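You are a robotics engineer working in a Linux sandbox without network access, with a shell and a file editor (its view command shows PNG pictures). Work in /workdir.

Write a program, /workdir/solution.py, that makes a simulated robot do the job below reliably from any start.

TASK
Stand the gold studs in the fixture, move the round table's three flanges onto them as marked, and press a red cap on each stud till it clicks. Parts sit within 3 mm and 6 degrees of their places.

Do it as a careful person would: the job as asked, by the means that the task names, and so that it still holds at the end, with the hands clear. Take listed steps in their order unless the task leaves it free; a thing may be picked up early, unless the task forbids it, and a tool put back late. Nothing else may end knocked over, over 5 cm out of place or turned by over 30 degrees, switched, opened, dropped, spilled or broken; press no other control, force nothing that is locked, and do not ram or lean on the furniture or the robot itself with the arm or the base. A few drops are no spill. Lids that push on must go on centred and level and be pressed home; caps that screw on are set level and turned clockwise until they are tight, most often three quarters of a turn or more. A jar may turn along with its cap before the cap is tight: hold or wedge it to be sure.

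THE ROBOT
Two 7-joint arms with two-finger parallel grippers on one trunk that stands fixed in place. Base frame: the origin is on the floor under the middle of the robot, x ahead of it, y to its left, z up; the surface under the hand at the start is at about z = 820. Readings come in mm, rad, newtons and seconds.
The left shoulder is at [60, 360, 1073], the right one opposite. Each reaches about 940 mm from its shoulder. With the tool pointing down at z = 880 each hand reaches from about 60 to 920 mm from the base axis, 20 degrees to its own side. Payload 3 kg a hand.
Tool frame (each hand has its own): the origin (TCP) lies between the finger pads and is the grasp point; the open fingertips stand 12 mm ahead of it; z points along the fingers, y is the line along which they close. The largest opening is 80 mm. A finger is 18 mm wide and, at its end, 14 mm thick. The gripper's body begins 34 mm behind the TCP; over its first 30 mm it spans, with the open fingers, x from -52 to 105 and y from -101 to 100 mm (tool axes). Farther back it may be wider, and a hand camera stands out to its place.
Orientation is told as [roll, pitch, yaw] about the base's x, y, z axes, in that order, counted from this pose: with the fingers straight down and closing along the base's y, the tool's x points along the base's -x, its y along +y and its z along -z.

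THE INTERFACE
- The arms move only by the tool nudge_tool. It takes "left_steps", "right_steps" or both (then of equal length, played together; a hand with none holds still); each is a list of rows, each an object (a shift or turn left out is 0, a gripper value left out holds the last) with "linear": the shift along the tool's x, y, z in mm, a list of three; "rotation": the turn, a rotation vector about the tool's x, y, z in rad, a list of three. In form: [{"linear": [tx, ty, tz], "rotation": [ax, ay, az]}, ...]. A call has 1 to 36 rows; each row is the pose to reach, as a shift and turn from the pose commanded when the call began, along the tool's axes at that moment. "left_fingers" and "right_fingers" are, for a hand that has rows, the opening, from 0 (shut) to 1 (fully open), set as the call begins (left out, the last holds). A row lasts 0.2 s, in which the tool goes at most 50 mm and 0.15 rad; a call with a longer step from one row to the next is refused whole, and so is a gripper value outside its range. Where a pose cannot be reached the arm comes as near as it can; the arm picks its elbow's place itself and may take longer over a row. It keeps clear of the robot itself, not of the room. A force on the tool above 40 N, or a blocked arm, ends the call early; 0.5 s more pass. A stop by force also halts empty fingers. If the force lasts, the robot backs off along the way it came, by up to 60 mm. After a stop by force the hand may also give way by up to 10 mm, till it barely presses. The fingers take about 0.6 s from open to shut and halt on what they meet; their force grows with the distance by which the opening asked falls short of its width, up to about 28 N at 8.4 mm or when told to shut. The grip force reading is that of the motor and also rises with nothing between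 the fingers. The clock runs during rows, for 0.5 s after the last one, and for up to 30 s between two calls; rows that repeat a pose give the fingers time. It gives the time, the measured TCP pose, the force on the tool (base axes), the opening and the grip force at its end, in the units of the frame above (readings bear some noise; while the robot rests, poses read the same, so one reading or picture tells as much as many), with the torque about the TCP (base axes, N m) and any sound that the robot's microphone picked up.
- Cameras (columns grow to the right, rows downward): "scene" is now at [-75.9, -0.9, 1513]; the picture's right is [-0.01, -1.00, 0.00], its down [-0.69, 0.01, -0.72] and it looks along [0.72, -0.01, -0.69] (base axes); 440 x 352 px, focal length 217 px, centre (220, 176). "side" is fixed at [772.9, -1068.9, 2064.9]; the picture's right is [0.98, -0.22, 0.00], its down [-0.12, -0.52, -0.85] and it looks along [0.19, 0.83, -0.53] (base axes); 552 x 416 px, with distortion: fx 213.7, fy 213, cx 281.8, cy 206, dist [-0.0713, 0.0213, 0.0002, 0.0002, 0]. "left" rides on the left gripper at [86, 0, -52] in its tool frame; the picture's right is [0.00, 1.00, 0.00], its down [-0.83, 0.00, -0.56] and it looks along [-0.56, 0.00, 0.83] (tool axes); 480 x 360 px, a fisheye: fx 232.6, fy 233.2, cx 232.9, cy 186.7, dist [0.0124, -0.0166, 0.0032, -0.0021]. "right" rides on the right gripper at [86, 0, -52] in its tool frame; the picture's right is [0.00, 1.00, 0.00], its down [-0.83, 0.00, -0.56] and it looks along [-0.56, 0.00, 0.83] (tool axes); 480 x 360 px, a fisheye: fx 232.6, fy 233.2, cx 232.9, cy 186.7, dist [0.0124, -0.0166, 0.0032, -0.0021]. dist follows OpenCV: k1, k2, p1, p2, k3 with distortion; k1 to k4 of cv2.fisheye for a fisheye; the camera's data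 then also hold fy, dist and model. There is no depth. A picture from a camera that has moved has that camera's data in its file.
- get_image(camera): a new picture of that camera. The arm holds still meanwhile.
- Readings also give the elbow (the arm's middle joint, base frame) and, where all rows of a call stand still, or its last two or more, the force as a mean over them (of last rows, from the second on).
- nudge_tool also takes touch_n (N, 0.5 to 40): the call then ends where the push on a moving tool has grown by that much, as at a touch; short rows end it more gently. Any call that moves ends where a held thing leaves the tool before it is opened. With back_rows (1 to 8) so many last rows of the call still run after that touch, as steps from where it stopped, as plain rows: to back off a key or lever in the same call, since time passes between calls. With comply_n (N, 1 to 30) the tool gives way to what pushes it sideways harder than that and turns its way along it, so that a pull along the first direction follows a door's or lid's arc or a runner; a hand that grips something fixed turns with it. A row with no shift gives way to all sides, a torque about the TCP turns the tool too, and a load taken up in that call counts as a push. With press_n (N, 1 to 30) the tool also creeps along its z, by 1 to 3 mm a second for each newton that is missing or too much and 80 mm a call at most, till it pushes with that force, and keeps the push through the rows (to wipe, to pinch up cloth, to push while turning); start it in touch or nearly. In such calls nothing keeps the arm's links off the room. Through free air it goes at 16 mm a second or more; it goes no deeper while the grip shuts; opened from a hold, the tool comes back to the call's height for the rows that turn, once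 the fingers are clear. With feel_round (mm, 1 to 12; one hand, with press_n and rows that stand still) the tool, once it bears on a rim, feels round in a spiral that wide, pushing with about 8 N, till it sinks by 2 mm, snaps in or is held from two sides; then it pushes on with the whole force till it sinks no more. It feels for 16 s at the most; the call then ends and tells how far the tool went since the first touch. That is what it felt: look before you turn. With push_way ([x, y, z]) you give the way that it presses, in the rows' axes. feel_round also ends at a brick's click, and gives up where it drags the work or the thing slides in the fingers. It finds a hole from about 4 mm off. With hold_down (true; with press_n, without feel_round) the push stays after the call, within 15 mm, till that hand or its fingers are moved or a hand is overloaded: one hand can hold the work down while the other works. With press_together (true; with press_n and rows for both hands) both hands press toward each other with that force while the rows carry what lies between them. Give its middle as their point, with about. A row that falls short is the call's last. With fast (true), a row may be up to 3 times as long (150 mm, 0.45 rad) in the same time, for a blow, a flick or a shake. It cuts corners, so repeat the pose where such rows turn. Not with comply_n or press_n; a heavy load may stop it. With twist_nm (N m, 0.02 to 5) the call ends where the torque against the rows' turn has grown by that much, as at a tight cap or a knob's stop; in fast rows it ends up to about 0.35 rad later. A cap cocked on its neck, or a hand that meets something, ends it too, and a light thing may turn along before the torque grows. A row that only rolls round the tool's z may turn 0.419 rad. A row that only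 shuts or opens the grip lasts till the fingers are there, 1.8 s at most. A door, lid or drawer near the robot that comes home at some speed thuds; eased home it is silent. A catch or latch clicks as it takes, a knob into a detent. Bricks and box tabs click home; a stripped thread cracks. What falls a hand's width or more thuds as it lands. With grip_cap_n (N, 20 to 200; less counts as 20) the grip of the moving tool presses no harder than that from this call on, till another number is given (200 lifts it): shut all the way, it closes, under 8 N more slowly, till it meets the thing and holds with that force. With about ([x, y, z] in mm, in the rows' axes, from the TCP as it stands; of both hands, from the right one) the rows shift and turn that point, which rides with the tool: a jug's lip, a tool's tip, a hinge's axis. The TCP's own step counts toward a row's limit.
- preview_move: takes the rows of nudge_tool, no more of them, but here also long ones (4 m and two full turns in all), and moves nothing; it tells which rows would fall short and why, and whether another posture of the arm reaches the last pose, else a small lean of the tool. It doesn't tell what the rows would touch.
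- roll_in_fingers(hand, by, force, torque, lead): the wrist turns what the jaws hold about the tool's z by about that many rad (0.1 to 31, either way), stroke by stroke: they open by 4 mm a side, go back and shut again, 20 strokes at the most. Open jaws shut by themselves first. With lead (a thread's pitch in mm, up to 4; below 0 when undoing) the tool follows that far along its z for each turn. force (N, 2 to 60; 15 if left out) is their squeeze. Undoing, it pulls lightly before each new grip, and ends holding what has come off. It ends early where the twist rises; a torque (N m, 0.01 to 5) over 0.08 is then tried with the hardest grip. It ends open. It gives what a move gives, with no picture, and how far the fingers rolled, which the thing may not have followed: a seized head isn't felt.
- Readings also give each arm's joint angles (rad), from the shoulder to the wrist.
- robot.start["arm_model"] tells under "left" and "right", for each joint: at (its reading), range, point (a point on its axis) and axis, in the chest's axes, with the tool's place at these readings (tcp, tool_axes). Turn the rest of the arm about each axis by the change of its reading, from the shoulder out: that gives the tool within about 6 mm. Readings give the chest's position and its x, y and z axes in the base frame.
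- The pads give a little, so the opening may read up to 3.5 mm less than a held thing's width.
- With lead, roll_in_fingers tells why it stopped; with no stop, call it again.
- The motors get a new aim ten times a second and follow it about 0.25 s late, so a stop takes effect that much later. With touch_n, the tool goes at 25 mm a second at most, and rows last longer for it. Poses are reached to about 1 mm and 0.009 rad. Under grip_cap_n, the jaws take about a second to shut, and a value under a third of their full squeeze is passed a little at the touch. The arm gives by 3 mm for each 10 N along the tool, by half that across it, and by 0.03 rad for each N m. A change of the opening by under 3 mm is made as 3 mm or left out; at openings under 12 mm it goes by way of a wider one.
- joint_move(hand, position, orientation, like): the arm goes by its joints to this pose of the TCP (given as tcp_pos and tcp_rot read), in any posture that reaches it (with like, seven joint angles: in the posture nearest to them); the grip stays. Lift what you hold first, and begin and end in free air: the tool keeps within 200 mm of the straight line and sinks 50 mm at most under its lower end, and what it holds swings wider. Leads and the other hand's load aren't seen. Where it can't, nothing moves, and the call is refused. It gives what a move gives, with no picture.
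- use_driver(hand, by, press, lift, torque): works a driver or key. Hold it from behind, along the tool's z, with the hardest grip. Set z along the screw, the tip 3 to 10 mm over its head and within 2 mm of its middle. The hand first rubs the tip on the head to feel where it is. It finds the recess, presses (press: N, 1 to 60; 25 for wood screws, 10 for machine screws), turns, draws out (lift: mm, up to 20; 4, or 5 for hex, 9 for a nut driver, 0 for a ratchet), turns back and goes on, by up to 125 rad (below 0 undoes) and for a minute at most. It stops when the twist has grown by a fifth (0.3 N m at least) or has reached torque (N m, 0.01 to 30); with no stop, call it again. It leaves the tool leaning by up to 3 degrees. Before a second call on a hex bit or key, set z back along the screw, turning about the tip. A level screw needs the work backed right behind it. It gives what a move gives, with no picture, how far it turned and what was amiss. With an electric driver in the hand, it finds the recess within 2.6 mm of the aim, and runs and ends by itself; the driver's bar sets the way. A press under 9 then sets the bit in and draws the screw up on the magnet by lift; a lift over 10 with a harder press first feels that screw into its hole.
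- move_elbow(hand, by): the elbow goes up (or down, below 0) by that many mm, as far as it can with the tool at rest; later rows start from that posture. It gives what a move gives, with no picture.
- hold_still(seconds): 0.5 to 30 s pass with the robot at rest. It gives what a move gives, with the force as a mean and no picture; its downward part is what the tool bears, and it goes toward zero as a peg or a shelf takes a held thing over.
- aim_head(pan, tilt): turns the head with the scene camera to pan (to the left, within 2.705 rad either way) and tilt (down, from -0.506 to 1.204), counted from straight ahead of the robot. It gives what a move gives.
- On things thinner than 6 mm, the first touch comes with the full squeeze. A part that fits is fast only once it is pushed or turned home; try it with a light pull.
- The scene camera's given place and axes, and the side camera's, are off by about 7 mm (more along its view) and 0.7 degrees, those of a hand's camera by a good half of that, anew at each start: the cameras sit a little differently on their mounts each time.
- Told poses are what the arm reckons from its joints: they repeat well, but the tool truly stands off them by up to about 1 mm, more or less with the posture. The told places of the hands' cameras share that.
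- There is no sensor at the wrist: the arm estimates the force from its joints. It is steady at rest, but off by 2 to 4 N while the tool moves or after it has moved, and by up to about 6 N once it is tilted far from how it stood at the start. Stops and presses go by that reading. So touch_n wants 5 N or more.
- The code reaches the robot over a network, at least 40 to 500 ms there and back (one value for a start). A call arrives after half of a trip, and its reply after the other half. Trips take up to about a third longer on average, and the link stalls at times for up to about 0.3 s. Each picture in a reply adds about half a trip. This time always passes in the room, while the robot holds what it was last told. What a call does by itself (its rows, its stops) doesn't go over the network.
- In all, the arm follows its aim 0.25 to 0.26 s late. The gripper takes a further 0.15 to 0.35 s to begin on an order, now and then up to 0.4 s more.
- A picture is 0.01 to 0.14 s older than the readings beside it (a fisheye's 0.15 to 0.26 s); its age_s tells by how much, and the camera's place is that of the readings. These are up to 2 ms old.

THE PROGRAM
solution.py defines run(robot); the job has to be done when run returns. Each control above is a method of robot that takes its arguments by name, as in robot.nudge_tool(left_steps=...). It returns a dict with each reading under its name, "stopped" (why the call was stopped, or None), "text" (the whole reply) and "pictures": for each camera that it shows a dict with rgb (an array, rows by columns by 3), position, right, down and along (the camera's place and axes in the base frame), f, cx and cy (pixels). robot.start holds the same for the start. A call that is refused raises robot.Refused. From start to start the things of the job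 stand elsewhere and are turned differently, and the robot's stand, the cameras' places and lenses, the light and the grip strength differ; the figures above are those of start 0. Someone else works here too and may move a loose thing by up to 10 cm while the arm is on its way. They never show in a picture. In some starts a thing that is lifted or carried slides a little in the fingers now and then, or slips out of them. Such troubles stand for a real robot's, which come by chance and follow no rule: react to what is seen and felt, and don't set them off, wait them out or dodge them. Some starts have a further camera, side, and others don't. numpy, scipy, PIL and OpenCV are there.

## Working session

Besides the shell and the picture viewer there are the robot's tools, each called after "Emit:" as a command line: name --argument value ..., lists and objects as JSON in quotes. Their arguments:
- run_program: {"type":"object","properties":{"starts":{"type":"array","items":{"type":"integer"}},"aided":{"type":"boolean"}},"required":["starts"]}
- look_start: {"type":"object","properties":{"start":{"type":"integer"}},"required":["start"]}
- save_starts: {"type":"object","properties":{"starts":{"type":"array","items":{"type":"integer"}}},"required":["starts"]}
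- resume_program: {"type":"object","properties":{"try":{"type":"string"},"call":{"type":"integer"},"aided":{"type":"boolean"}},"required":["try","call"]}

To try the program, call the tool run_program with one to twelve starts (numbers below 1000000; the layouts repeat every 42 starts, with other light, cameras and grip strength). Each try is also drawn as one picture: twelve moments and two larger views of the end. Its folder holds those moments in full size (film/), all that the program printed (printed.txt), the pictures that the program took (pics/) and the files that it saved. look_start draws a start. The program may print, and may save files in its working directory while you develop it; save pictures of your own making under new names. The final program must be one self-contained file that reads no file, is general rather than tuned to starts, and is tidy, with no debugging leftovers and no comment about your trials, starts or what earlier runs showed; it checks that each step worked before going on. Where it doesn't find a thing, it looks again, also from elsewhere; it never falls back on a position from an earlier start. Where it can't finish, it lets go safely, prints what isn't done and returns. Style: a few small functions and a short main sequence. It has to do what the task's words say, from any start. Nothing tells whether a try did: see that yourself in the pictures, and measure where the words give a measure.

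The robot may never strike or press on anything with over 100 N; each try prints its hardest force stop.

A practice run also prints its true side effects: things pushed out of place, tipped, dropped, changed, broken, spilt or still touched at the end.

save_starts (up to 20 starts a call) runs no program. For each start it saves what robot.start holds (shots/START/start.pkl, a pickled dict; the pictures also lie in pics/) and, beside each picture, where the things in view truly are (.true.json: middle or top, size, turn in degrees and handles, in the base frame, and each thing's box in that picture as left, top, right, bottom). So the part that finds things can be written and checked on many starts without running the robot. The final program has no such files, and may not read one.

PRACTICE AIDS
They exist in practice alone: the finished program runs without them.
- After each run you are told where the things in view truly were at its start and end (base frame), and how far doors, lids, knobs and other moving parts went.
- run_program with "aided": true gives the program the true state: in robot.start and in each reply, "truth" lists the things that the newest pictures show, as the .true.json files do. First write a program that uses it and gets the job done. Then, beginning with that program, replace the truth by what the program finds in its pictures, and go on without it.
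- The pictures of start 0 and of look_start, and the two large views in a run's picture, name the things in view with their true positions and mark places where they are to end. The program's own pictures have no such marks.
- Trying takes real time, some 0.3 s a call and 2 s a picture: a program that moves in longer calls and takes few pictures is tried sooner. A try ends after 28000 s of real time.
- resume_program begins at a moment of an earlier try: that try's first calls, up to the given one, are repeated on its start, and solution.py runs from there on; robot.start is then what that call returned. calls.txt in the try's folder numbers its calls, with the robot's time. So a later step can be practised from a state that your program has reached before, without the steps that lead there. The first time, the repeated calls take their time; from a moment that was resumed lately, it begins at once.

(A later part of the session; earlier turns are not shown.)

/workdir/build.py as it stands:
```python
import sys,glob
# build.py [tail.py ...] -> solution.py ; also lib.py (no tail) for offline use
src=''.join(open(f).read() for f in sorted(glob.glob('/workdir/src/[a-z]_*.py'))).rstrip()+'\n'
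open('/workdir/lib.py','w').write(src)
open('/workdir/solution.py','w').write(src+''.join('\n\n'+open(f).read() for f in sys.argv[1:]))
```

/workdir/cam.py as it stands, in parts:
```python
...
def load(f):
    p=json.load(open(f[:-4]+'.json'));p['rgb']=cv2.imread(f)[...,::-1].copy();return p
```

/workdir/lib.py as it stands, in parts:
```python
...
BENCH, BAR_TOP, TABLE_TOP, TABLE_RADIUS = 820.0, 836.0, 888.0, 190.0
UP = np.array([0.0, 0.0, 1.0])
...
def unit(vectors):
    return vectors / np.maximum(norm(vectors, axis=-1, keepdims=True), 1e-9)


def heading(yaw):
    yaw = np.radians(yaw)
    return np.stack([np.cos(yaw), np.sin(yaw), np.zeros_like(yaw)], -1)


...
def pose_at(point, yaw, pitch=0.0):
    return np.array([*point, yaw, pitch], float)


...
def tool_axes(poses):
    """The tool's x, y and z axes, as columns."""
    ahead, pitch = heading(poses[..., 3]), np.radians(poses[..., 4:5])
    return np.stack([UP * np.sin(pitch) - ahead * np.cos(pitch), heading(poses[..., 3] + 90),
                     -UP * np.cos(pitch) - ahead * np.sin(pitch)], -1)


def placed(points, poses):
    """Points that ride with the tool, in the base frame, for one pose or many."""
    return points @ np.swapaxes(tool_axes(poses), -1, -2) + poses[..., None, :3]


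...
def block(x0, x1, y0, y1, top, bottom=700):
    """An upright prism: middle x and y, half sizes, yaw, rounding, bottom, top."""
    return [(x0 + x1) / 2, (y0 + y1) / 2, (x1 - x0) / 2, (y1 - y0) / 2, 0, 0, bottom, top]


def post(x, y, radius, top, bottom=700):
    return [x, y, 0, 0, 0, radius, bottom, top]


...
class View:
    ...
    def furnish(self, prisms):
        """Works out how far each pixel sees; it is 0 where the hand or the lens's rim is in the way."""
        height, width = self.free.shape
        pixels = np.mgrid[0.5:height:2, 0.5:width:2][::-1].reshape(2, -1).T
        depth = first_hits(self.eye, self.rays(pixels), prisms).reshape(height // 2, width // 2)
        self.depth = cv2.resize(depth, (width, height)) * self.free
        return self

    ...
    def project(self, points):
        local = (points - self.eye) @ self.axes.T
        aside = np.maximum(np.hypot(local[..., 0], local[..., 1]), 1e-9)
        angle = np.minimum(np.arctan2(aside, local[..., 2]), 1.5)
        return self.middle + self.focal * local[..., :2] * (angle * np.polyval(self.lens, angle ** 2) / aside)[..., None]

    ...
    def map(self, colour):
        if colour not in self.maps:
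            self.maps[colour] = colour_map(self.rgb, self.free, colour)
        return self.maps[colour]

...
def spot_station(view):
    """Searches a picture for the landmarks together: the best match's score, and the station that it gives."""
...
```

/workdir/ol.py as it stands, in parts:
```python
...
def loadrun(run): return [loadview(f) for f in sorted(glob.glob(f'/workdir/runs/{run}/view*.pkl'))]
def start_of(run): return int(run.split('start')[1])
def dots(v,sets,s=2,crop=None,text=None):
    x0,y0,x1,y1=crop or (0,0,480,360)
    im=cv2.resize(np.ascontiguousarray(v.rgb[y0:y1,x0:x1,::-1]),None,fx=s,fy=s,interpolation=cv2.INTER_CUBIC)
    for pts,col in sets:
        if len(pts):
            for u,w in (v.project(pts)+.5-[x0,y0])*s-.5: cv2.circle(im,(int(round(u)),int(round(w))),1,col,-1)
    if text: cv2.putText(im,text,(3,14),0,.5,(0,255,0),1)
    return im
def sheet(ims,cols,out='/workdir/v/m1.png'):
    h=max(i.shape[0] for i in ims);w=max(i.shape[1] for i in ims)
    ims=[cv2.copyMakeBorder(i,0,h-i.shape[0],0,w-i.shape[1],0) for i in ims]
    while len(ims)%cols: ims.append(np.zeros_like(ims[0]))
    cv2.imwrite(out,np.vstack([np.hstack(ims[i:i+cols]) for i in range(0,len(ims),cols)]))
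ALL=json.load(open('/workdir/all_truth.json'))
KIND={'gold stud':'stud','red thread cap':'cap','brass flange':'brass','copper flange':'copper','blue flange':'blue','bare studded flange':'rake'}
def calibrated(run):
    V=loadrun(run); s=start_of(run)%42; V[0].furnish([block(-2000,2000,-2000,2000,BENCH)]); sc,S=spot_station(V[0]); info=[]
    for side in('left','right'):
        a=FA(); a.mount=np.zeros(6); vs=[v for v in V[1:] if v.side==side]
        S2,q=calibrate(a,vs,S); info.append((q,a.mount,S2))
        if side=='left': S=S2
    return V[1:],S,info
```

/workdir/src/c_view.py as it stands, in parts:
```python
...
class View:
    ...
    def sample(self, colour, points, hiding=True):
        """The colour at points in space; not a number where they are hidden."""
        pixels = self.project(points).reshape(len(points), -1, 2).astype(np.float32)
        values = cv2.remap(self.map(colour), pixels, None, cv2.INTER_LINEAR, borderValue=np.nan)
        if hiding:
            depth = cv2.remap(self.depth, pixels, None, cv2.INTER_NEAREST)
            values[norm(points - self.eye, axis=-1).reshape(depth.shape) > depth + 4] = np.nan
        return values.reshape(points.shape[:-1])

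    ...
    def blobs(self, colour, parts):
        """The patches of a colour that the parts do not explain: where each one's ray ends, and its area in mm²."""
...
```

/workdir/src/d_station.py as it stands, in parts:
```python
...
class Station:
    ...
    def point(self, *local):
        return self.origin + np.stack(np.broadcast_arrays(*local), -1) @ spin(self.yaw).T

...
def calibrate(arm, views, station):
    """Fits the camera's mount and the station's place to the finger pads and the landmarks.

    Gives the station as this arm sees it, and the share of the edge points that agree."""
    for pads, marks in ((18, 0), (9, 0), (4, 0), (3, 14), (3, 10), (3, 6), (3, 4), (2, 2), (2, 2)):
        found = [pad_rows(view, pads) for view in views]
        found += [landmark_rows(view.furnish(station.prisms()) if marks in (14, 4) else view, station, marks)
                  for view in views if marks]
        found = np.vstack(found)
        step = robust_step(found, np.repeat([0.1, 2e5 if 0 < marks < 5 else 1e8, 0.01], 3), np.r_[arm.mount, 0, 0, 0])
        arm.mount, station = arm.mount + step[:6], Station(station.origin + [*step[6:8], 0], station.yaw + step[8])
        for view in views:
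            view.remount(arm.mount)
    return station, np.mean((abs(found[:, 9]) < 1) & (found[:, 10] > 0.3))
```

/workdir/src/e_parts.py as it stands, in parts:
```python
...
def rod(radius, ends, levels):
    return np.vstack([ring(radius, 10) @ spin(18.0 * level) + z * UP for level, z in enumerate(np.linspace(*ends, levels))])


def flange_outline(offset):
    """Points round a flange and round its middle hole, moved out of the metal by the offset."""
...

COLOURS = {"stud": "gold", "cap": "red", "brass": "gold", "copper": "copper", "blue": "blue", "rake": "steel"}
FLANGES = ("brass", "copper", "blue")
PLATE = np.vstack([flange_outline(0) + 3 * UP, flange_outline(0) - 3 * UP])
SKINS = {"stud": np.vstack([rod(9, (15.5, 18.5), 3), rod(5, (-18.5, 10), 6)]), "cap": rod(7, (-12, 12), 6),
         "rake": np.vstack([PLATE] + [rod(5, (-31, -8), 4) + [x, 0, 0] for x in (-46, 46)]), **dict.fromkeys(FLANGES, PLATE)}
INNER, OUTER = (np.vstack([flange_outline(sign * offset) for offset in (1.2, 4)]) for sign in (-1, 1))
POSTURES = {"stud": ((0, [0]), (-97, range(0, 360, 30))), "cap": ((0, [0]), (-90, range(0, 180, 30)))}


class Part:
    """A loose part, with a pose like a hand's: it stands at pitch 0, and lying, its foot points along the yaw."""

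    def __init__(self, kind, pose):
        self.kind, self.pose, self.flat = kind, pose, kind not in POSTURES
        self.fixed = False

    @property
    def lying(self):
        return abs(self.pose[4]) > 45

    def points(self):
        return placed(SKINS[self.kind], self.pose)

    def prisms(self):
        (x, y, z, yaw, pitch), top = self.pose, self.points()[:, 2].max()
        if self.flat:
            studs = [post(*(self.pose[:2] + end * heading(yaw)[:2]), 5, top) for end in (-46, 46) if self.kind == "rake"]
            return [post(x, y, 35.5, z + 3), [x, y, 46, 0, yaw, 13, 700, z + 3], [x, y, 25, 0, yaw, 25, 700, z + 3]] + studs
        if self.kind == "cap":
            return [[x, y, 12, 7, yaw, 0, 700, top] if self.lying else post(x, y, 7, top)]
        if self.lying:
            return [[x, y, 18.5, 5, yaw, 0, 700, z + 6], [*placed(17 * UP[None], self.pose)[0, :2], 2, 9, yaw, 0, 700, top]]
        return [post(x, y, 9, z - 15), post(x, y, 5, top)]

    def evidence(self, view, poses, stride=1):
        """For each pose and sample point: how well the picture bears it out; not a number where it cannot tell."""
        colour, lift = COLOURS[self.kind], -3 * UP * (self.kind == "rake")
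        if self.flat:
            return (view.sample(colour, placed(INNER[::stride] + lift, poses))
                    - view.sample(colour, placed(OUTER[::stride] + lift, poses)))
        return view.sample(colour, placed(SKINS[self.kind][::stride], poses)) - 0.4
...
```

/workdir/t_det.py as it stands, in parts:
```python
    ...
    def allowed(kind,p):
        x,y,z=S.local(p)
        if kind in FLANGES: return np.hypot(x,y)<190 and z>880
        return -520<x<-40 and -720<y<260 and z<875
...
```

```bash
cd /workdir; sed -i 's/> depth + 4\]/> depth + 7]/' src/c_view.py; python - <<'E'
s=open('src/e_parts.py').read()
a=s.index("COLOURS =")
s=s[:a]+'''COLOURS = {"stud": "gold", "cap": "red", "brass": "gold", "copper": "copper", "blue": "blue", "rake": "steel"}
FLANGES = ("brass", "copper", "blue")
PLATE = np.vstack([flange_outline(0) + 3 * UP, flange_outline(0) - 3 * UP])
SKINS = {"stud": np.vstack([rod(9, (15.5, 18.5), 2), rod(5, (-18.5, 10), 5)]), "cap": rod(7, (-12, 12), 4),
         "rake": np.vstack([PLATE] + [rod(5, (-31, -8), 4) + [x, 0, 0] for x in (-46, 46)]), **dict.fromkeys(FLANGES, PLATE)}
POSTURES = {"stud": ((0, [0]), (-97, range(0, 360, 20))), "cap": ((0, [0]), (-90, range(0, 180, 20)))}
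OFFSETS = np.array([-1.1, -3.0, 1.1, 3.0])
FLAT_OUTLINES = np.vstack([flange_outline(offset) for offset in OFFSETS])
ROUND_OUTLINES = {      # along the axis, radius, and angle round the axis, counted from across the line of sight
    "stud": np.array([*product((-16, -10, -4, 2, 8), [5], (0, 180)), *product([-18.5], [4.6], (-50, -90, -130)),
                      *product([18.5], [9], range(10, 171, 26)), *product([15.5], [9], (-12, -38, -142, -168))]),
    "cap": np.array([*product((-10, -5, 0, 5, 10), [7], (0, 180)), *product([12], [7], range(30, 151, 30)),
                     *product([-12], [7], range(-150, -29, 30))])}


def round_outlines(kind, poses, eye):
    """Points just inside and just outside the outline that a round part shows to the eye."""
    along, radius, angle = ROUND_OUTLINES[kind].T[..., None]
    axis, sight = tool_axes(poses)[:, None, :, 2], unit(poses[:, None, :3] - eye)
    across = unit(np.cross(axis, sight))
    upward, sideways = np.cross(sight, across) * np.sin(np.radians(angle)), across * np.cos(np.radians(angle))
    rim = np.cross(axis, across) * np.sign(np.sum(axis * sight, -1, keepdims=True)) * np.sin(np.radians(angle))
    points = poses[:, None, :3] + along * axis + radius * (sideways + rim)
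    return np.concatenate([points + offset * (sideways + upward) for offset in OFFSETS], 1)


class Part:
    """A loose part, with a pose like a hand's: it stands at pitch 0, and lying, its foot points along the yaw."""

    def __init__(self, kind, pose):
        self.kind, self.pose, self.flat = kind, pose, kind not in POSTURES
        self.fixed = False

    @property
    def lying(self):
        return abs(self.pose[4]) > 45

    def points(self):
        return placed(SKINS[self.kind], self.pose)

    def prisms(self):
        (x, y, z, yaw, pitch), top = self.pose, self.points()[:, 2].max()
        if self.flat:
            studs = [post(*(self.pose[:2] + end * heading(yaw)[:2]), 5, top) for end in (-46, 46) if self.kind == "rake"]
            return [post(x, y, 35.5, z + 3), [x, y, 46, 0, yaw, 13, 700, z + 3], [x, y, 25, 0, yaw, 25, 700, z + 3]] + studs
        if self.kind == "cap":
            return [[x, y, 12, 7, yaw, 0, 700, top] if self.lying else post(x, y, 7, top)]
        if self.lying:
            return [[x, y, 18.5, 5, yaw, 0, 700, z + 6], [*placed(17 * UP[None], self.pose)[0, :2], 2, 9, yaw, 0, 700, top]]
        return [post(x, y, 9, z - 15), post(x, y, 5, top)]

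    def contrast(self, view, poses):
        """For each pose and outline point: how much more of the part's colour is inside than outside."""
        if self.flat:
            points = placed(FLAT_OUTLINES - 3 * UP * (self.kind == "rake"), poses)
        else:
            points = round_outlines(self.kind, poses, view.eye)
        inside, outside = np.split(view.sample(COLOURS[self.kind], points), 2, 1)
        return inside - outside

    def choose(self, views, poses):
        """Takes the pose that matches best, of those that are not sunk into the bench."""
        poses = poses[placed(SKINS[self.kind][::3], poses)[..., 2].min(1) > BENCH - 1.5]
        scores = sum(np.nan_to_num(self.contrast(view, poses) - 0.2).mean(1) for view in views)
        self.pose = poses[np.argmax(scores)]
        return scores.max()

    def fit(self, views, level=False):
        """Moves the pose to the best match nearby; a level fit keeps the height and the pitch."""
        free = not level and not self.flat
        steps = [3, 3, 3 * free, 4 if self.flat else 12 * self.lying, 5 * (free and self.lying)]
        moves = np.array(list(product(*([0, -step, step] if step else [0] for step in steps))))
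        for scale in (1, 1, 0.5, 0.5, 0.25, 0.25, 0.12, 0.12, 0.06):
            score = self.choose(views, self.pose + scale * moves)
        return score

    def support(self, views):
        """How much of the part is in sight, summed over the views, and how well that much matches."""
        contrast = np.hstack([self.contrast(view, self.pose[None])[0] for view in views])
        seen = np.isfinite(contrast)
        return seen.mean() * len(views), contrast[seen].sum() / max(seen.sum(), 1)

    def shows_in(self, views):
        seen, match = self.support(views)
        return seen > 0.35 and match > 0.4


def best_part(kind, views, centres):
    """The part of this kind, about one of the centres, that matches the views best."""
    found = []
    for pitch, yaws in POSTURES.get(kind, [(0, range(0, 180, 10))]):
        part = Part(kind, None)
        part.choose(views[:3], np.array([pose_at(centre, yaw, pitch) for centre in centres for yaw in yaws]))
        found.append((part.fit(views), part))
    return max(found, key=lambda pair: pair[0])[1]


def grid(reach, step):
    return np.array([[x, y, 0] for x, y in product(np.arange(-reach, reach + 1, step), repeat=2)])


def discover(kind, views, known, allowed):
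    """The parts of a kind that the views show, besides the known ones, at allowed places."""
    found, flat = [], kind in FLANGES
    for view in views:
        for spot, area in view.blobs(COLOURS[kind], known + found):
            if area < (500 if flat else 40) or not allowed(kind, spot):
                continue
            back = (view.eye - spot) / (view.eye - spot)[2]
            centres = np.vstack([spot + rise * back + (grid(30, 6) if flat else grid(8, 4))
                                 for rise in ([5] if flat else [1, 7, 13, 19, 25])])
            near = sorted(views, key=lambda other: norm(other.eye - spot))
            near = [other for other in near if np.isfinite(other.sample("light", centres)).mean() > 0.3][:4] or [view]
            part = best_part(kind, near, centres)
            if part.shows_in(near) and allowed(kind, part.pose[:3]) and all(
                    norm(part.pose[:3] - other.pose[:3]) > 10 for other in known + found):
                found.append(part)
    return found
'''
open('src/e_parts.py','w').write(s)
E
python build.py; python t_det.py
```

```text
019_start12 [0.84, 0.93] [ 0.75 -0.44  0.  ] 3.1
   off copper [  0.98 142.55 891.66] [ 1.24  0.99 -2.34] -0.2 0 5 [4.85 0.25]
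   off stud [-257.87 -262.75  840.33] [0.75 0.46 2.33] 0 0 0 [9.02 0.58]
   off cap [-217.42 -481.08  835.95] [-0.6   1.17  0.95] -6.0 -91 90 [9.   0.62]
   MISSED brass flange [  51.5  -131.48  894.  ] 4
019_start14 [0.89, 0.92] [-0.55  0.82  0.  ] 3.7
   off stud [-128.23  -73.76  840.97] [-3.4  -0.27  2.97] 0 0 0 [4.08 0.57]
   off stud [-299.15 -129.54  827.25] [-0.23 -0.29  0.25] 32.0 -98 97 [11.12  0.62]
   off stud [ -88.43 -264.98  826.64] [-0.32  0.57 -0.36] 12.4 -94 97 [5.58 0.54]
   off stud [-127.55 -533.16  839.88] [-0.05  1.33  1.88] 0 0 0 [7.73 0.56]
   off stud [-107.78 -604.34  839.88] [-0.18  1.19  1.88] 0 0 0 [7.4  0.56]
   off cap [-181.57 -440.04  829.18] [-0.2   0.37  2.18] -0.3 -92 90 [8.65 0.62]
   MISSED brass flange [ 18.15 -83.71 893.  ] 4
   MISSED copper flange [ 13.4  86.3 893. ] 4
019_start18 [0.94, 0.96] [-0.05 -0.28  0.  ] 3.5
   FALSE stud [-103.75 -307.56  827.55] [ 329.72 -106.05] [4.92 0.27]
   off stud [ -93.13 -314.06  841.84] [ 0.24 -0.18  3.84] 0 0 0 [7.5  0.58]
   MISSED brass flange [  64.73 -109.95  893.  ] 4
   MISSED copper flange [ 44.83 108.06 894.  ] 5
019_start19 [0.86, 0.96] [-0.3  -0.66  0.  ] 3.4
   off stud [-258.69 -282.33  827.48] [-0.57 -0.03  0.48] -31.6 -98 97 [7.73 0.62]
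   off stud [-109.78  -68.66  839.94] [-2.3   1.08  1.94] 0 0 0 [3.02 0.62]
   off cap [-130.48 -133.55  828.35] [-1.81  1.13  1.35] -4.4 -86 90 [7.35 0.74]
   off cap [ -85.51 -312.41  829.2 ] [-0.3  0.4  2.2] 1.7 -77 90 [7.25 0.71]
   MISSED brass flange [ 59.48 -82.26 893.  ] 3
   MISSED copper flange [ 48.    87.78 894.  ] 3
019_start21 [0.96, 0.94] [-1.55  1.74  0.  ] 3.2
   off cap [-233.44 -480.68  835.9 ] [-0.54  0.83  0.9 ] -5.0 -87 90 [8.85 0.64]
   MISSED brass flange [  53.69 -109.18  894.  ] 3
019_start3 [0.92, 0.94] [ 0.03 -1.39  0.  ] 3.1
   off cap [-161.31  -49.52  828.37] [-1.56  1.17  1.37] -4.3 -86 90 [7.52 0.72]
   off cap [-228.88 -380.1   835.53] [-0.3   0.43  0.53] 4.3 -89 90 [9.28 0.65]
   MISSED brass flange [  50.08 -115.23  894.  ] 5
   MISSED copper flange [ 31.67 119.82 894.  ] 0
019_start33 [0.93, 0.97] [0.99 1.55 0.  ] 3.7
   off brass [  -2.66 -125.98  894.17] [-3.65  0.4   3.17] -2.2 0 0 [6.31 0.27]
   off blue [-128.38   -0.02  893.49] [-1.01 -1.29  2.49] 0.0 0 0 [9.17 0.41]
   off cap [-281.87  -93.72  830.24] [-0.77 -0.54  0.24] -88.7 -103 106 [11.1   0.78]
   MISSED copper flange [ 14.38  84.67 894.  ] 5
019_start37 [0.89, 0.91] [-0.37 -0.18  0.  ] 2.5
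   off brass [  20.88 -146.88  892.91] [-1.98  1.11 -1.09] -0.5 0 3 [4.11 0.38]
   off stud [ -80.06 -273.53  827.82] [-0.9   0.45  0.82] -5.3 -96 97 [3.46 0.63]
   off stud [-165.41 -344.23  827.83] [-1.25 -0.26  0.83] 10.0 -103 97 [1.46 0.65]
   off stud [-140.84 -575.14  839.85] [-0.65  1.83  1.85] 0 0 0 [2.   0.48]
   off cap [-224.63 -365.74  836.46] [-1.46  1.22  1.46] 17.3 -103 90 [2.7  0.68]
   off cap [-283.54 -517.25  830.96] [-1.35  4.7   3.96] 22.0 -105 90 [3.   0.61]
   off cap [-235.25 -592.52  829.8 ] [-2.05  3.44  2.8 ] 6.0 -95 90 [3.   0.55]
   off cap [-176.57 -515.16  829.09] [-1.38  1.81  2.09] 20.3 -99 90 [3.   0.58]
   MISSED copper flange [ -0.11 128.01 891.  ] 0
019_start38 [0.93, 0.96] [-1.39 -0.58  0.  ] 4.3
   off brass [  10.63 -138.82  892.95] [-2.77  2.05 -0.05] -0.5 0 3 [5.05 0.28]
   off cap [ -90.9  -209.12  831.  ] [-2.23  3.66  4.  ] -13.7 -80 90 [2.38 0.58]
   off cap [-168.84 -330.93  829.54] [-1.06 -0.23  2.54] 1.3 -91 90 [5.35 0.64]
   MISSED copper flange [  8.6   86.13 894.  ] 0
019_start4 [0.56, 0.95] [ 0.47 -0.93  0.  ] 3.3
   MISSED brass flange [  70.92 -129.98  893.  ] 3
   MISSED copper flange [ 66.73  86.04 894.  ] 0
019_start40 [0.95, 0.95] [-0.76  1.5   0.  ] 3.1
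   off blue [-128.2     0.22  893.59] [-0.07  0.01  2.59] -0.2 0 0 [9.08 0.41]
   off stud [ -89.69 -121.66  840.99] [-2.59 -0.88  2.99] 0 0 0 [2.23 0.6 ]
   MISSED copper flange [ 30.84 111.25 894.  ] 3
019_start41 [0.91, 0.94] [-0.09 -0.74  0.  ] 3.4
   off cap [-279.56  -33.62  832.32] [ 0.69 -0.54  1.32] 31.0 -109 111 [9.78 0.78]
   MISSED brass flange [  52.67 -121.38  894.  ] 4
   MISSED copper flange [ 59.88 108.61 893.  ] 4
0 [-0.34  0.17  0.97  0.29  6.93  0.61  0.  ] [0.78 0.71 0.72 5.66 2.34 0.05 0.  ] [1.27 0.48]
1 [-0.37  0.4   1.03 -0.19  7.51  0.67  1.  ] [ 0.73  0.99  0.79 12.07  2.03  0.05  0.  ] [2.38 0.54]
2 [-2.58  0.9   0.7  -0.87  5.31  0.33  2.  ] [0.7  0.77 1.57 0.8  0.83 0.06 0.  ] [4.11 0.27]
3 [ 0.74 -0.23 -1.75 -0.38  4.49  0.3   3.  ] [0.5  1.22 0.59 0.14 0.35 0.05 0.  ] [4.14 0.25]
4 [-0.04 -0.39  0.12 -0.    8.87  0.37  4.  ] [0.59 0.51 1.67 0.72 0.72 0.03 0.  ] [7.26 0.33]
```

```bash
cd /workdir; python - <<'E'
s=open('src/e_parts.py').read()
s=s.replace('''FLAT_OUTLINES = np.vstack([flange_outline(offset) for offset in OFFSETS])
''','')
s=s.replace('''def round_outlines(''','''def flat_outlines(kind, poses, eye):
    """Points just inside and just outside the outline of a flange; only the rake's top face shows its colour."""
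    points = placed(flange_outline(0), poses)
    normals = placed(flange_outline(1), poses) - points
    points = points + 3 * UP * np.sign(np.sum(normals * (points - eye), -1, keepdims=True) + 1e6 * (kind == "rake"))
    return np.concatenate([points + offset * normals for offset in OFFSETS], 1)


def round_outlines(''')
a=s.index("        if self.flat:\n            points = placed(FLAT"); b=s.index("        inside, outside")
s=s[:a]+"        points = (flat_outlines if self.flat else round_outlines)(self.kind, poses, view.eye)\n"+s[b:]
open('src/e_parts.py','w').write(s)
E
python build.py; python t_det.py | grep -v "off cap\|off stud"; cat > t1.py <<'E'
from ol import *
import lib
V,S,info=calibrated('019_start4'); print(S.origin,S.yaw,info[0])
V=loadrun('019_start4'); V[0].furnish([block(-2000,2000,-2000,2000,BENCH)]); sc,S=spot_station(V[0]); print(sc,S.origin,S.yaw)
E
python t1.py
```

```text
019_start12 [0.84, 0.93] [ 0.75 -0.44  0.  ] 3.2
   off copper [  1.52 143.66 891.66] [ 1.78  2.1  -2.34] -1.7 0 5 [4.65 0.3 ]
   MISSED brass flange [  51.5  -131.48  894.  ] 4
019_start14 [0.89, 0.92] [-0.55  0.82  0.  ] 3.5
   MISSED copper flange [ 13.4  86.3 893. ] 4
019_start18 [0.94, 0.96] [-0.05 -0.28  0.  ] 4.0
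   FALSE stud [-103.75 -307.56  827.55] [ 329.72 -106.05] [4.92 0.27]
   MISSED brass flange [  64.73 -109.95  893.  ] 4
   MISSED copper flange [ 44.83 108.06 894.  ] 5
019_start19 [0.86, 0.96] [-0.3  -0.66  0.  ] 3.5
   MISSED brass flange [ 59.48 -82.26 893.  ] 3
   MISSED copper flange [ 48.    87.78 894.  ] 3
019_start21 [0.96, 0.94] [-1.55  1.74  0.  ] 3.1
   off copper [ 33.78  79.31 891.84] [ 2.31 -0.49 -1.16] 1.5 0 4 [4.23 0.41]
   off blue [-120.51  -48.22  892.39] [ 2.87 -0.84 -1.61] -0.8 0 0 [9.83 0.36]
   MISSED brass flange [  53.69 -109.18  894.  ] 3
019_start3 [0.92, 0.94] [ 0.03 -1.39  0.  ] 3.1
   off copper [ 31.53 122.07 893.62] [-0.15  2.25 -0.38] 0.8 0 0 [6.67 0.26]
   MISSED brass flange [  50.08 -115.23  894.  ] 5
019_start33 [0.93, 0.97] [0.99 1.55 0.  ] 3.2
   off brass [  -2.79 -126.2   894.79] [-3.78  0.18  3.79] -1.0 0 0 [6.32 0.3 ]
   off copper [ 12.41  81.9  894.52] [-1.98 -2.77  0.52] -0.0 0 5 [6.94 0.29]
   off blue [-128.95    0.18  893.49] [-1.58 -1.08  2.49] -1.0 0 0 [9.11 0.45]
019_start37 [0.89, 0.91] [-0.37 -0.18  0.  ] 2.4
   MISSED copper flange [ -0.11 128.01 891.  ] 0
019_start38 [0.93, 0.96] [-1.39 -0.58  0.  ] 4.1
   MISSED copper flange [  8.6   86.13 894.  ] 0
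019_start4 [0.56, 0.95] [ 0.47 -0.93  0.  ] 3.5
   MISSED brass flange [  70.92 -129.98  893.  ] 3
019_start40 [0.95, 0.95] [-0.76  1.5   0.  ] 3.4
   off brass [  -1.63 -127.19  894.18] [-1.54  0.57  3.18] 0.5 0 0 [5.58 0.36]
   off blue [-128.38    0.25  893.59] [-0.25  0.04  2.59] -0.8 0 0 [9.1  0.45]
   MISSED copper flange [ 30.84 111.25 894.  ] 3
019_start41 [0.91, 0.94] [-0.09 -0.74  0.  ] 4.2
   MISSED brass flange [  52.67 -121.38  894.  ] 4
   MISSED copper flange [ 59.88 108.61 893.  ] 4
0 [-0.34  0.17  0.97  0.29  6.93  0.61  0.  ] [0.78 0.71 0.72 5.66 2.34 0.05 0.  ] [1.27 0.48]
1 [-0.37  0.4   1.03 -0.19  7.51  0.67  1.  ] [ 0.73  0.99  0.79 12.07  2.03  0.05  0.  ] [2.38 0.54]
2 [-1.16  0.19  1.42 -0.9   5.49  0.36  2.  ] [1.49 0.83 1.76 1.08 0.85 0.06 0.  ] [4.12 0.3 ]
3 [ 0.52  0.11 -0.69  0.1   5.16  0.34  3.  ] [1.52 1.88 0.99 1.08 1.42 0.07 0.  ] [3.29 0.26]
4 [ 0.11 -0.27  0.12 -0.29  8.87  0.41  4.  ] [1.1  0.55 1.67 0.73 0.72 0.05 0.  ] [7.24 0.29]
[864.59 325.71   0.  ] 0.2157895662309247 (np.float64(0.5636105188343994), array([-2.33,  4.12, -0.97, -0.02, -0.  , -0.  ]), <lib.Station object at 0x7fb11700a7b0>)
0.7041669 [852.5 327.5   0. ] 0
```

```bash
cd /workdir; sed -i 's/for pads, marks in ((18, 0), (9, 0), (4, 0), (3, 14), (3, 10), (3, 6), (3, 4), (2, 2), (2, 2)):/for pads, marks in zip((18, 9, 4, 3, 3, 3, 3, 3, 3, 3, 2, 2), (0, 0, 0, 14, 12, 10, 8, 6, 4, 3, 2, 2)):/; s/2e5 if 0 < marks < 5 else 1e8/1e5 if 0 < marks < 9 else 1e8/' src/d_station.py; python build.py; cat > t1.py <<'E'
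from ol import *
ims=[]
for r,k in [('019_start14','copper'),('019_start18','brass'),('019_start38','copper'),('019_start41','copper')]:
    V,S,info=calibrated(r); t=[t for t in ALL[str(start_of(r))] if KIND[t['name']]==k][0]; p=Part(k,pose_at(t['centre'],t['yaw']))
    print(r,[np.round(p.support([v]),2) for v in V[:8]])
    for i in (2,3):
        v=V[i]; u=np.clip(v.project(p.pose[:3]).astype(int),[70,60],[410,300]); crop=(u[0]-70,u[1]-60,u[0]+70,u[1]+60)
        P=flat_outlines(k,p.pose[None],v.eye)[0]; n=len(P)//4
        ims.append(dots(v,[(P[:n],(0,255,0)),(P[2*n:3*n],(255,0,0))],3,crop))
        ims.append(cv2.resize(np.dstack([(v.map(COLOURS[k])*255).astype(np.uint8)]*3)[crop[1]:crop[3],crop[0]:crop[2]],None,fx=3,fy=3))
sheet(ims,4)
E
python t1.py
```

```text
019_start14 [array([0.75, 0.25]), array([0.86, 0.34]), array([1.  , 0.46]), array([0., 0.]), array([0., 0.]), array([0.81, 0.1 ]), array([0.95, 0.07]), array([1.  , 0.05])]
019_start18 [array([0., 0.]), array([0.79, 0.21]), array([1.  , 0.46]), array([0., 0.]), array([0., 0.]), array([1.  , 0.09]), array([0.69, 0.05]), array([0.54, 0.07])]
019_start38 [array([0.68, 0.29]), array([0.92, 0.41]), array([1.  , 0.67]), array([0., 0.]), array([0., 0.]), array([0.82, 0.02]), array([1.  , 0.01]), array([1.  , 0.07])]
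019_start41 [array([0.84, 0.1 ]), array([0.96, 0.22]), array([1.  , 0.55]), array([0., 0.]), array([0., 0.]), array([0.85, 0.01]), array([1.  , 0.04]), array([1.  , 0.02])]
```

View /workdir/v/m1.png

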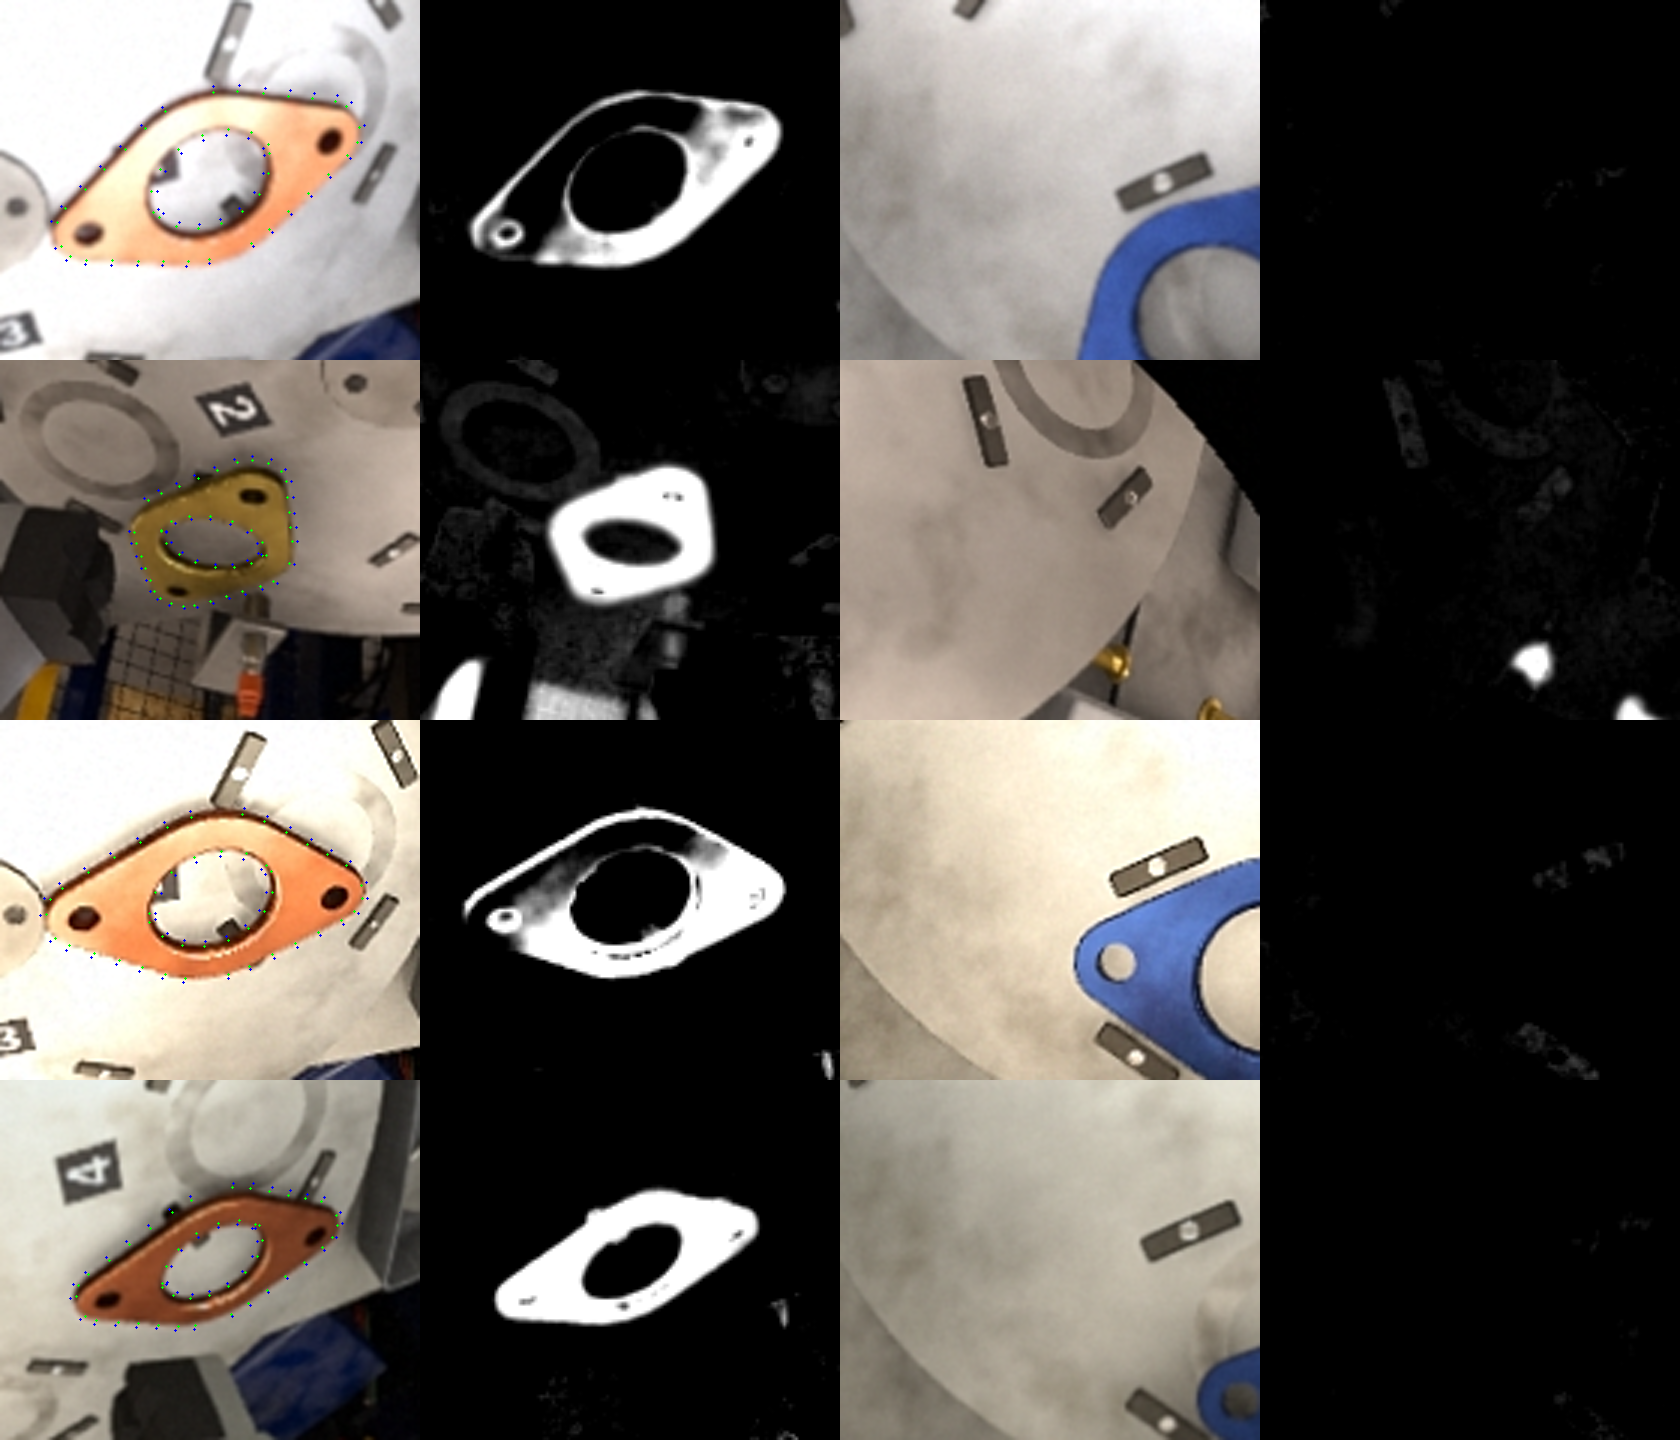

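```bash
cd /workdir; cat runs/019_start37/log.txt | tail -5; tail -5 runs/019_start37/calls.txt; cat runs/019_start38/log.txt | grep -i prev; cat > t1.py <<'E'
from ol import *
def ortho(v,S,x0,x1,y0,y1,z,res):
    xs=np.arange(x1,x0,-res); ys=np.arange(y1,y0,-res); P=S.point(xs[:,None],ys,z); u=v.project(P).astype(np.float32)
    im=cv2.remap(np.ascontiguousarray(v.rgb[...,::-1]),u,None,cv2.INTER_CUBIC)
    for x in range(int(np.ceil(x0/20))*20,int(x1),20):
        r=int((x1-x)/res); cv2.line(im,(0,r),(8,r),(0,255,0)); cv2.putText(im,str(x),(10,r+4),0,.35,(0,255,0))
        for y in range(int(np.ceil(y0/20))*20,int(y1),20): cv2.circle(im,(int((y1-y)/res),r),1,(0,255,0),-1)
    for y in range(int(np.ceil(y0/20))*20,int(y1),20):
        c=int((y1-y)/res); cv2.putText(im,str(y),(c-12,12+12*(y//20%2)),0,.35,(0,255,0))
    return im
V,S,info=calibrated('019_start41'); S2=info[1][2]
sheet([ortho(V[11],S2,-300,0,-720,-380,824,.42),ortho(V[10],S2,-300,0,-480,-140,824,.42),ortho(V[9],S2,-300,0,-380,-40,824,.42),ortho(V[1],S,-400,-100,40,380,824,.42)],2)
E
python t1.py
```

```text
[  31|  44|v7] 178 True [-0.1  0.4  0.3  2.1 -0.3  0.5  0.4]
[  33|  47|v8] 198 True [ 0.2  0.5  0.2  1.9 -0.3  0.6  0.9]
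[  36|  50|v9] 214 True [ 0.3  0.6  0.1  1.6 -0.3  0.8  1.2]
[  46|  56|v10] -240 -270 0 True [ 0.1  0.6  0.5  1.6 -0.3  1.1  0.7]
[  51|  60|v11] -130 -270 90 True [ 0.1  1.   0.7  0.8 -0.4  1.3 -1. ]
33 47.1 s preview_move
34 50.7 s nudge_tool
35 51.2 s get_image
36 51.9 s preview_move
37 53.7 s nudge_tool
[  48|  45|v10]    preview right [663.5  49.5 977.3   0.   -0. ] -> [819.4 -11.7 951.2 175.   30. ] 4 right hand would fall short: row 2, 3 (row 2: the arm is stretched; short by 18.0 mm and 0.332 rad; another posture of the arm reaches the last pose)
[  48|  46|v10]    preview right [663.5  49.5 977.3   0.   -0. ] -> [822.5 -12.  949.6 175.   32. ] 4 right hand would fall short: row 2, 3 (row 2: the arm is stretched; short by 26.0 mm and 0.436 rad; another posture of the arm reaches the last pose)
```

View /workdir/v/m1.png

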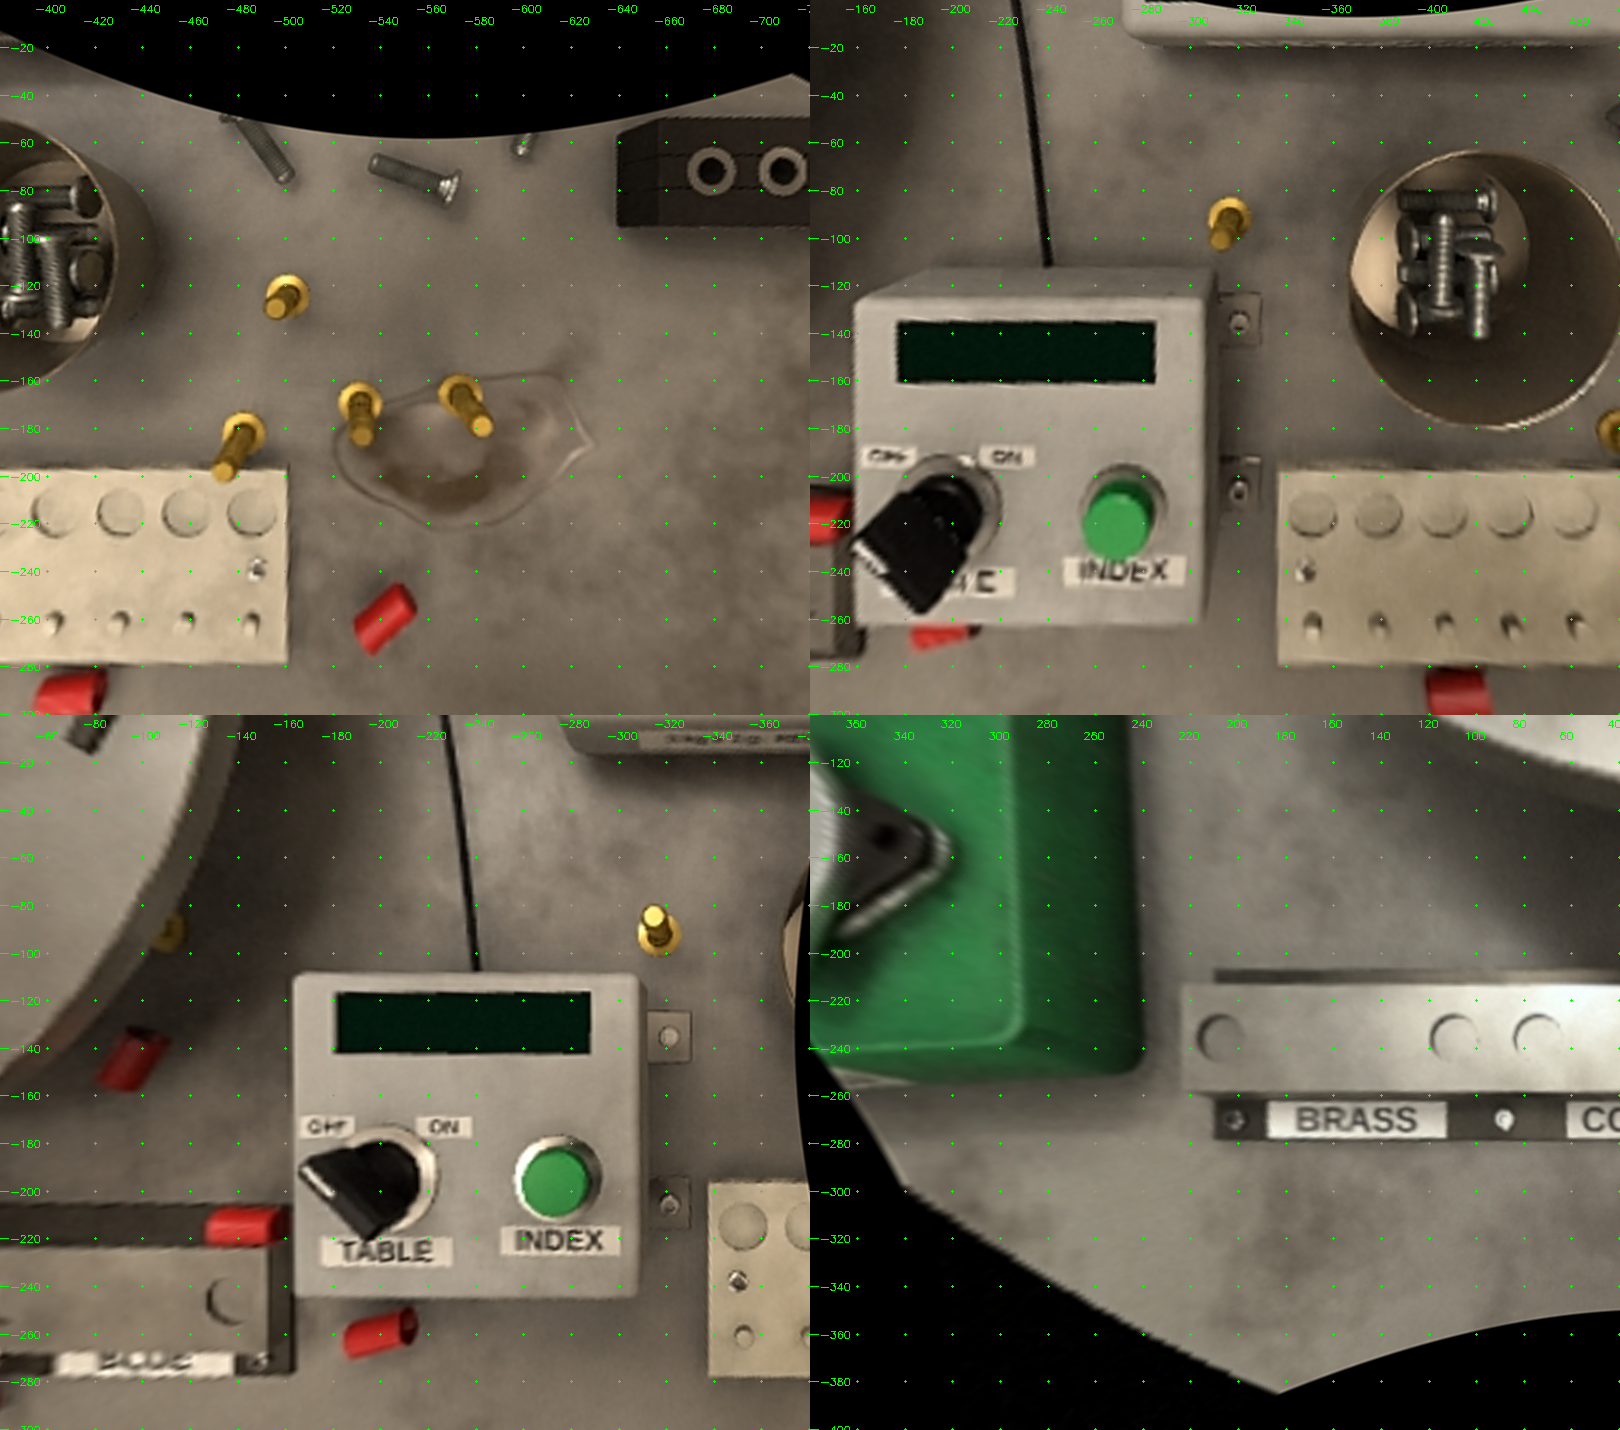

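```bash
cd /workdir; cat > t1.py <<'E'
from ol import *
ims=[]
for r in ('019_start21','019_start40'):
    V,S,info=calibrated(r)
    for i in (5,6,7):
        v=V[i]; v.rgb=(255*np.clip(v.rgb/110.,0,1)**.6).astype(np.uint8)
        c=np.array([[-90,90],[-90,-90],[90,-90.]]); P=np.vstack([S.point(*np.linspace(a,b,10).T,z) for a,b in zip(c,c[1:]) for z in(820,830)]+[S.origin+190*heading(np.arange(140,270,5.))+z*UP for z in(876,888)])
        ims.append(dots(v,[(P,(0,255,0))],3.6,(120,195,360,325)))
sheet([ims[i] for i in (0,3,1,4,2,5)],2)
E
python t1.py; python -c "
import pickle;d=pickle.load(open('/workdir/shots/0/start.pkl','rb'));print([j['range'] for j in d['arm_model']['left']['joints']] if 'joints' in d['arm_model']['left'] else d['arm_model']['left'])"
```

```text
{'at': [0.09896, -0.06912, 0.00419, 1.9415, -0.00175, 1.26903, 0.10228], 'range': [[-2.86234, 2.86234], [-1.72788, 1.72788], [-2.86234, 2.86234], [0.10472, 3.03687], [-2.86234, 2.86234], [-0.57596, 3.12414], [-3.64774, 2.07694]], 'point': [[60.0, 360.0, 0.0], [60.0, 360.0, 0.0], [38.3, 362.2, 315.2], [120.1, 353.7, 320.9], [509.2, 313.4, 285.7], [509.2, 313.4, 285.7], [596.8, 304.5, 178.7]], 'axis': [[0.0, 0.0, -1.0], [0.0988, 0.9951, 0.0], [0.0688, -0.0068, -0.9976], [0.103, 0.9947, 0.0003], [-0.9498, 0.0983, 0.2969], [0.1035, 0.9946, 0.002], [-0.0006, -0.0019, 1.0]], 'slides': [False, False, False, False, False, False, False], 'tcp': [596.9, 304.7, 78.7], 'tool_axes': [[-1.0, 0.0014, -0.0006], [0.0014, 1.0, 0.0019], [0.0006, 0.0019, -1.0]]}
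```

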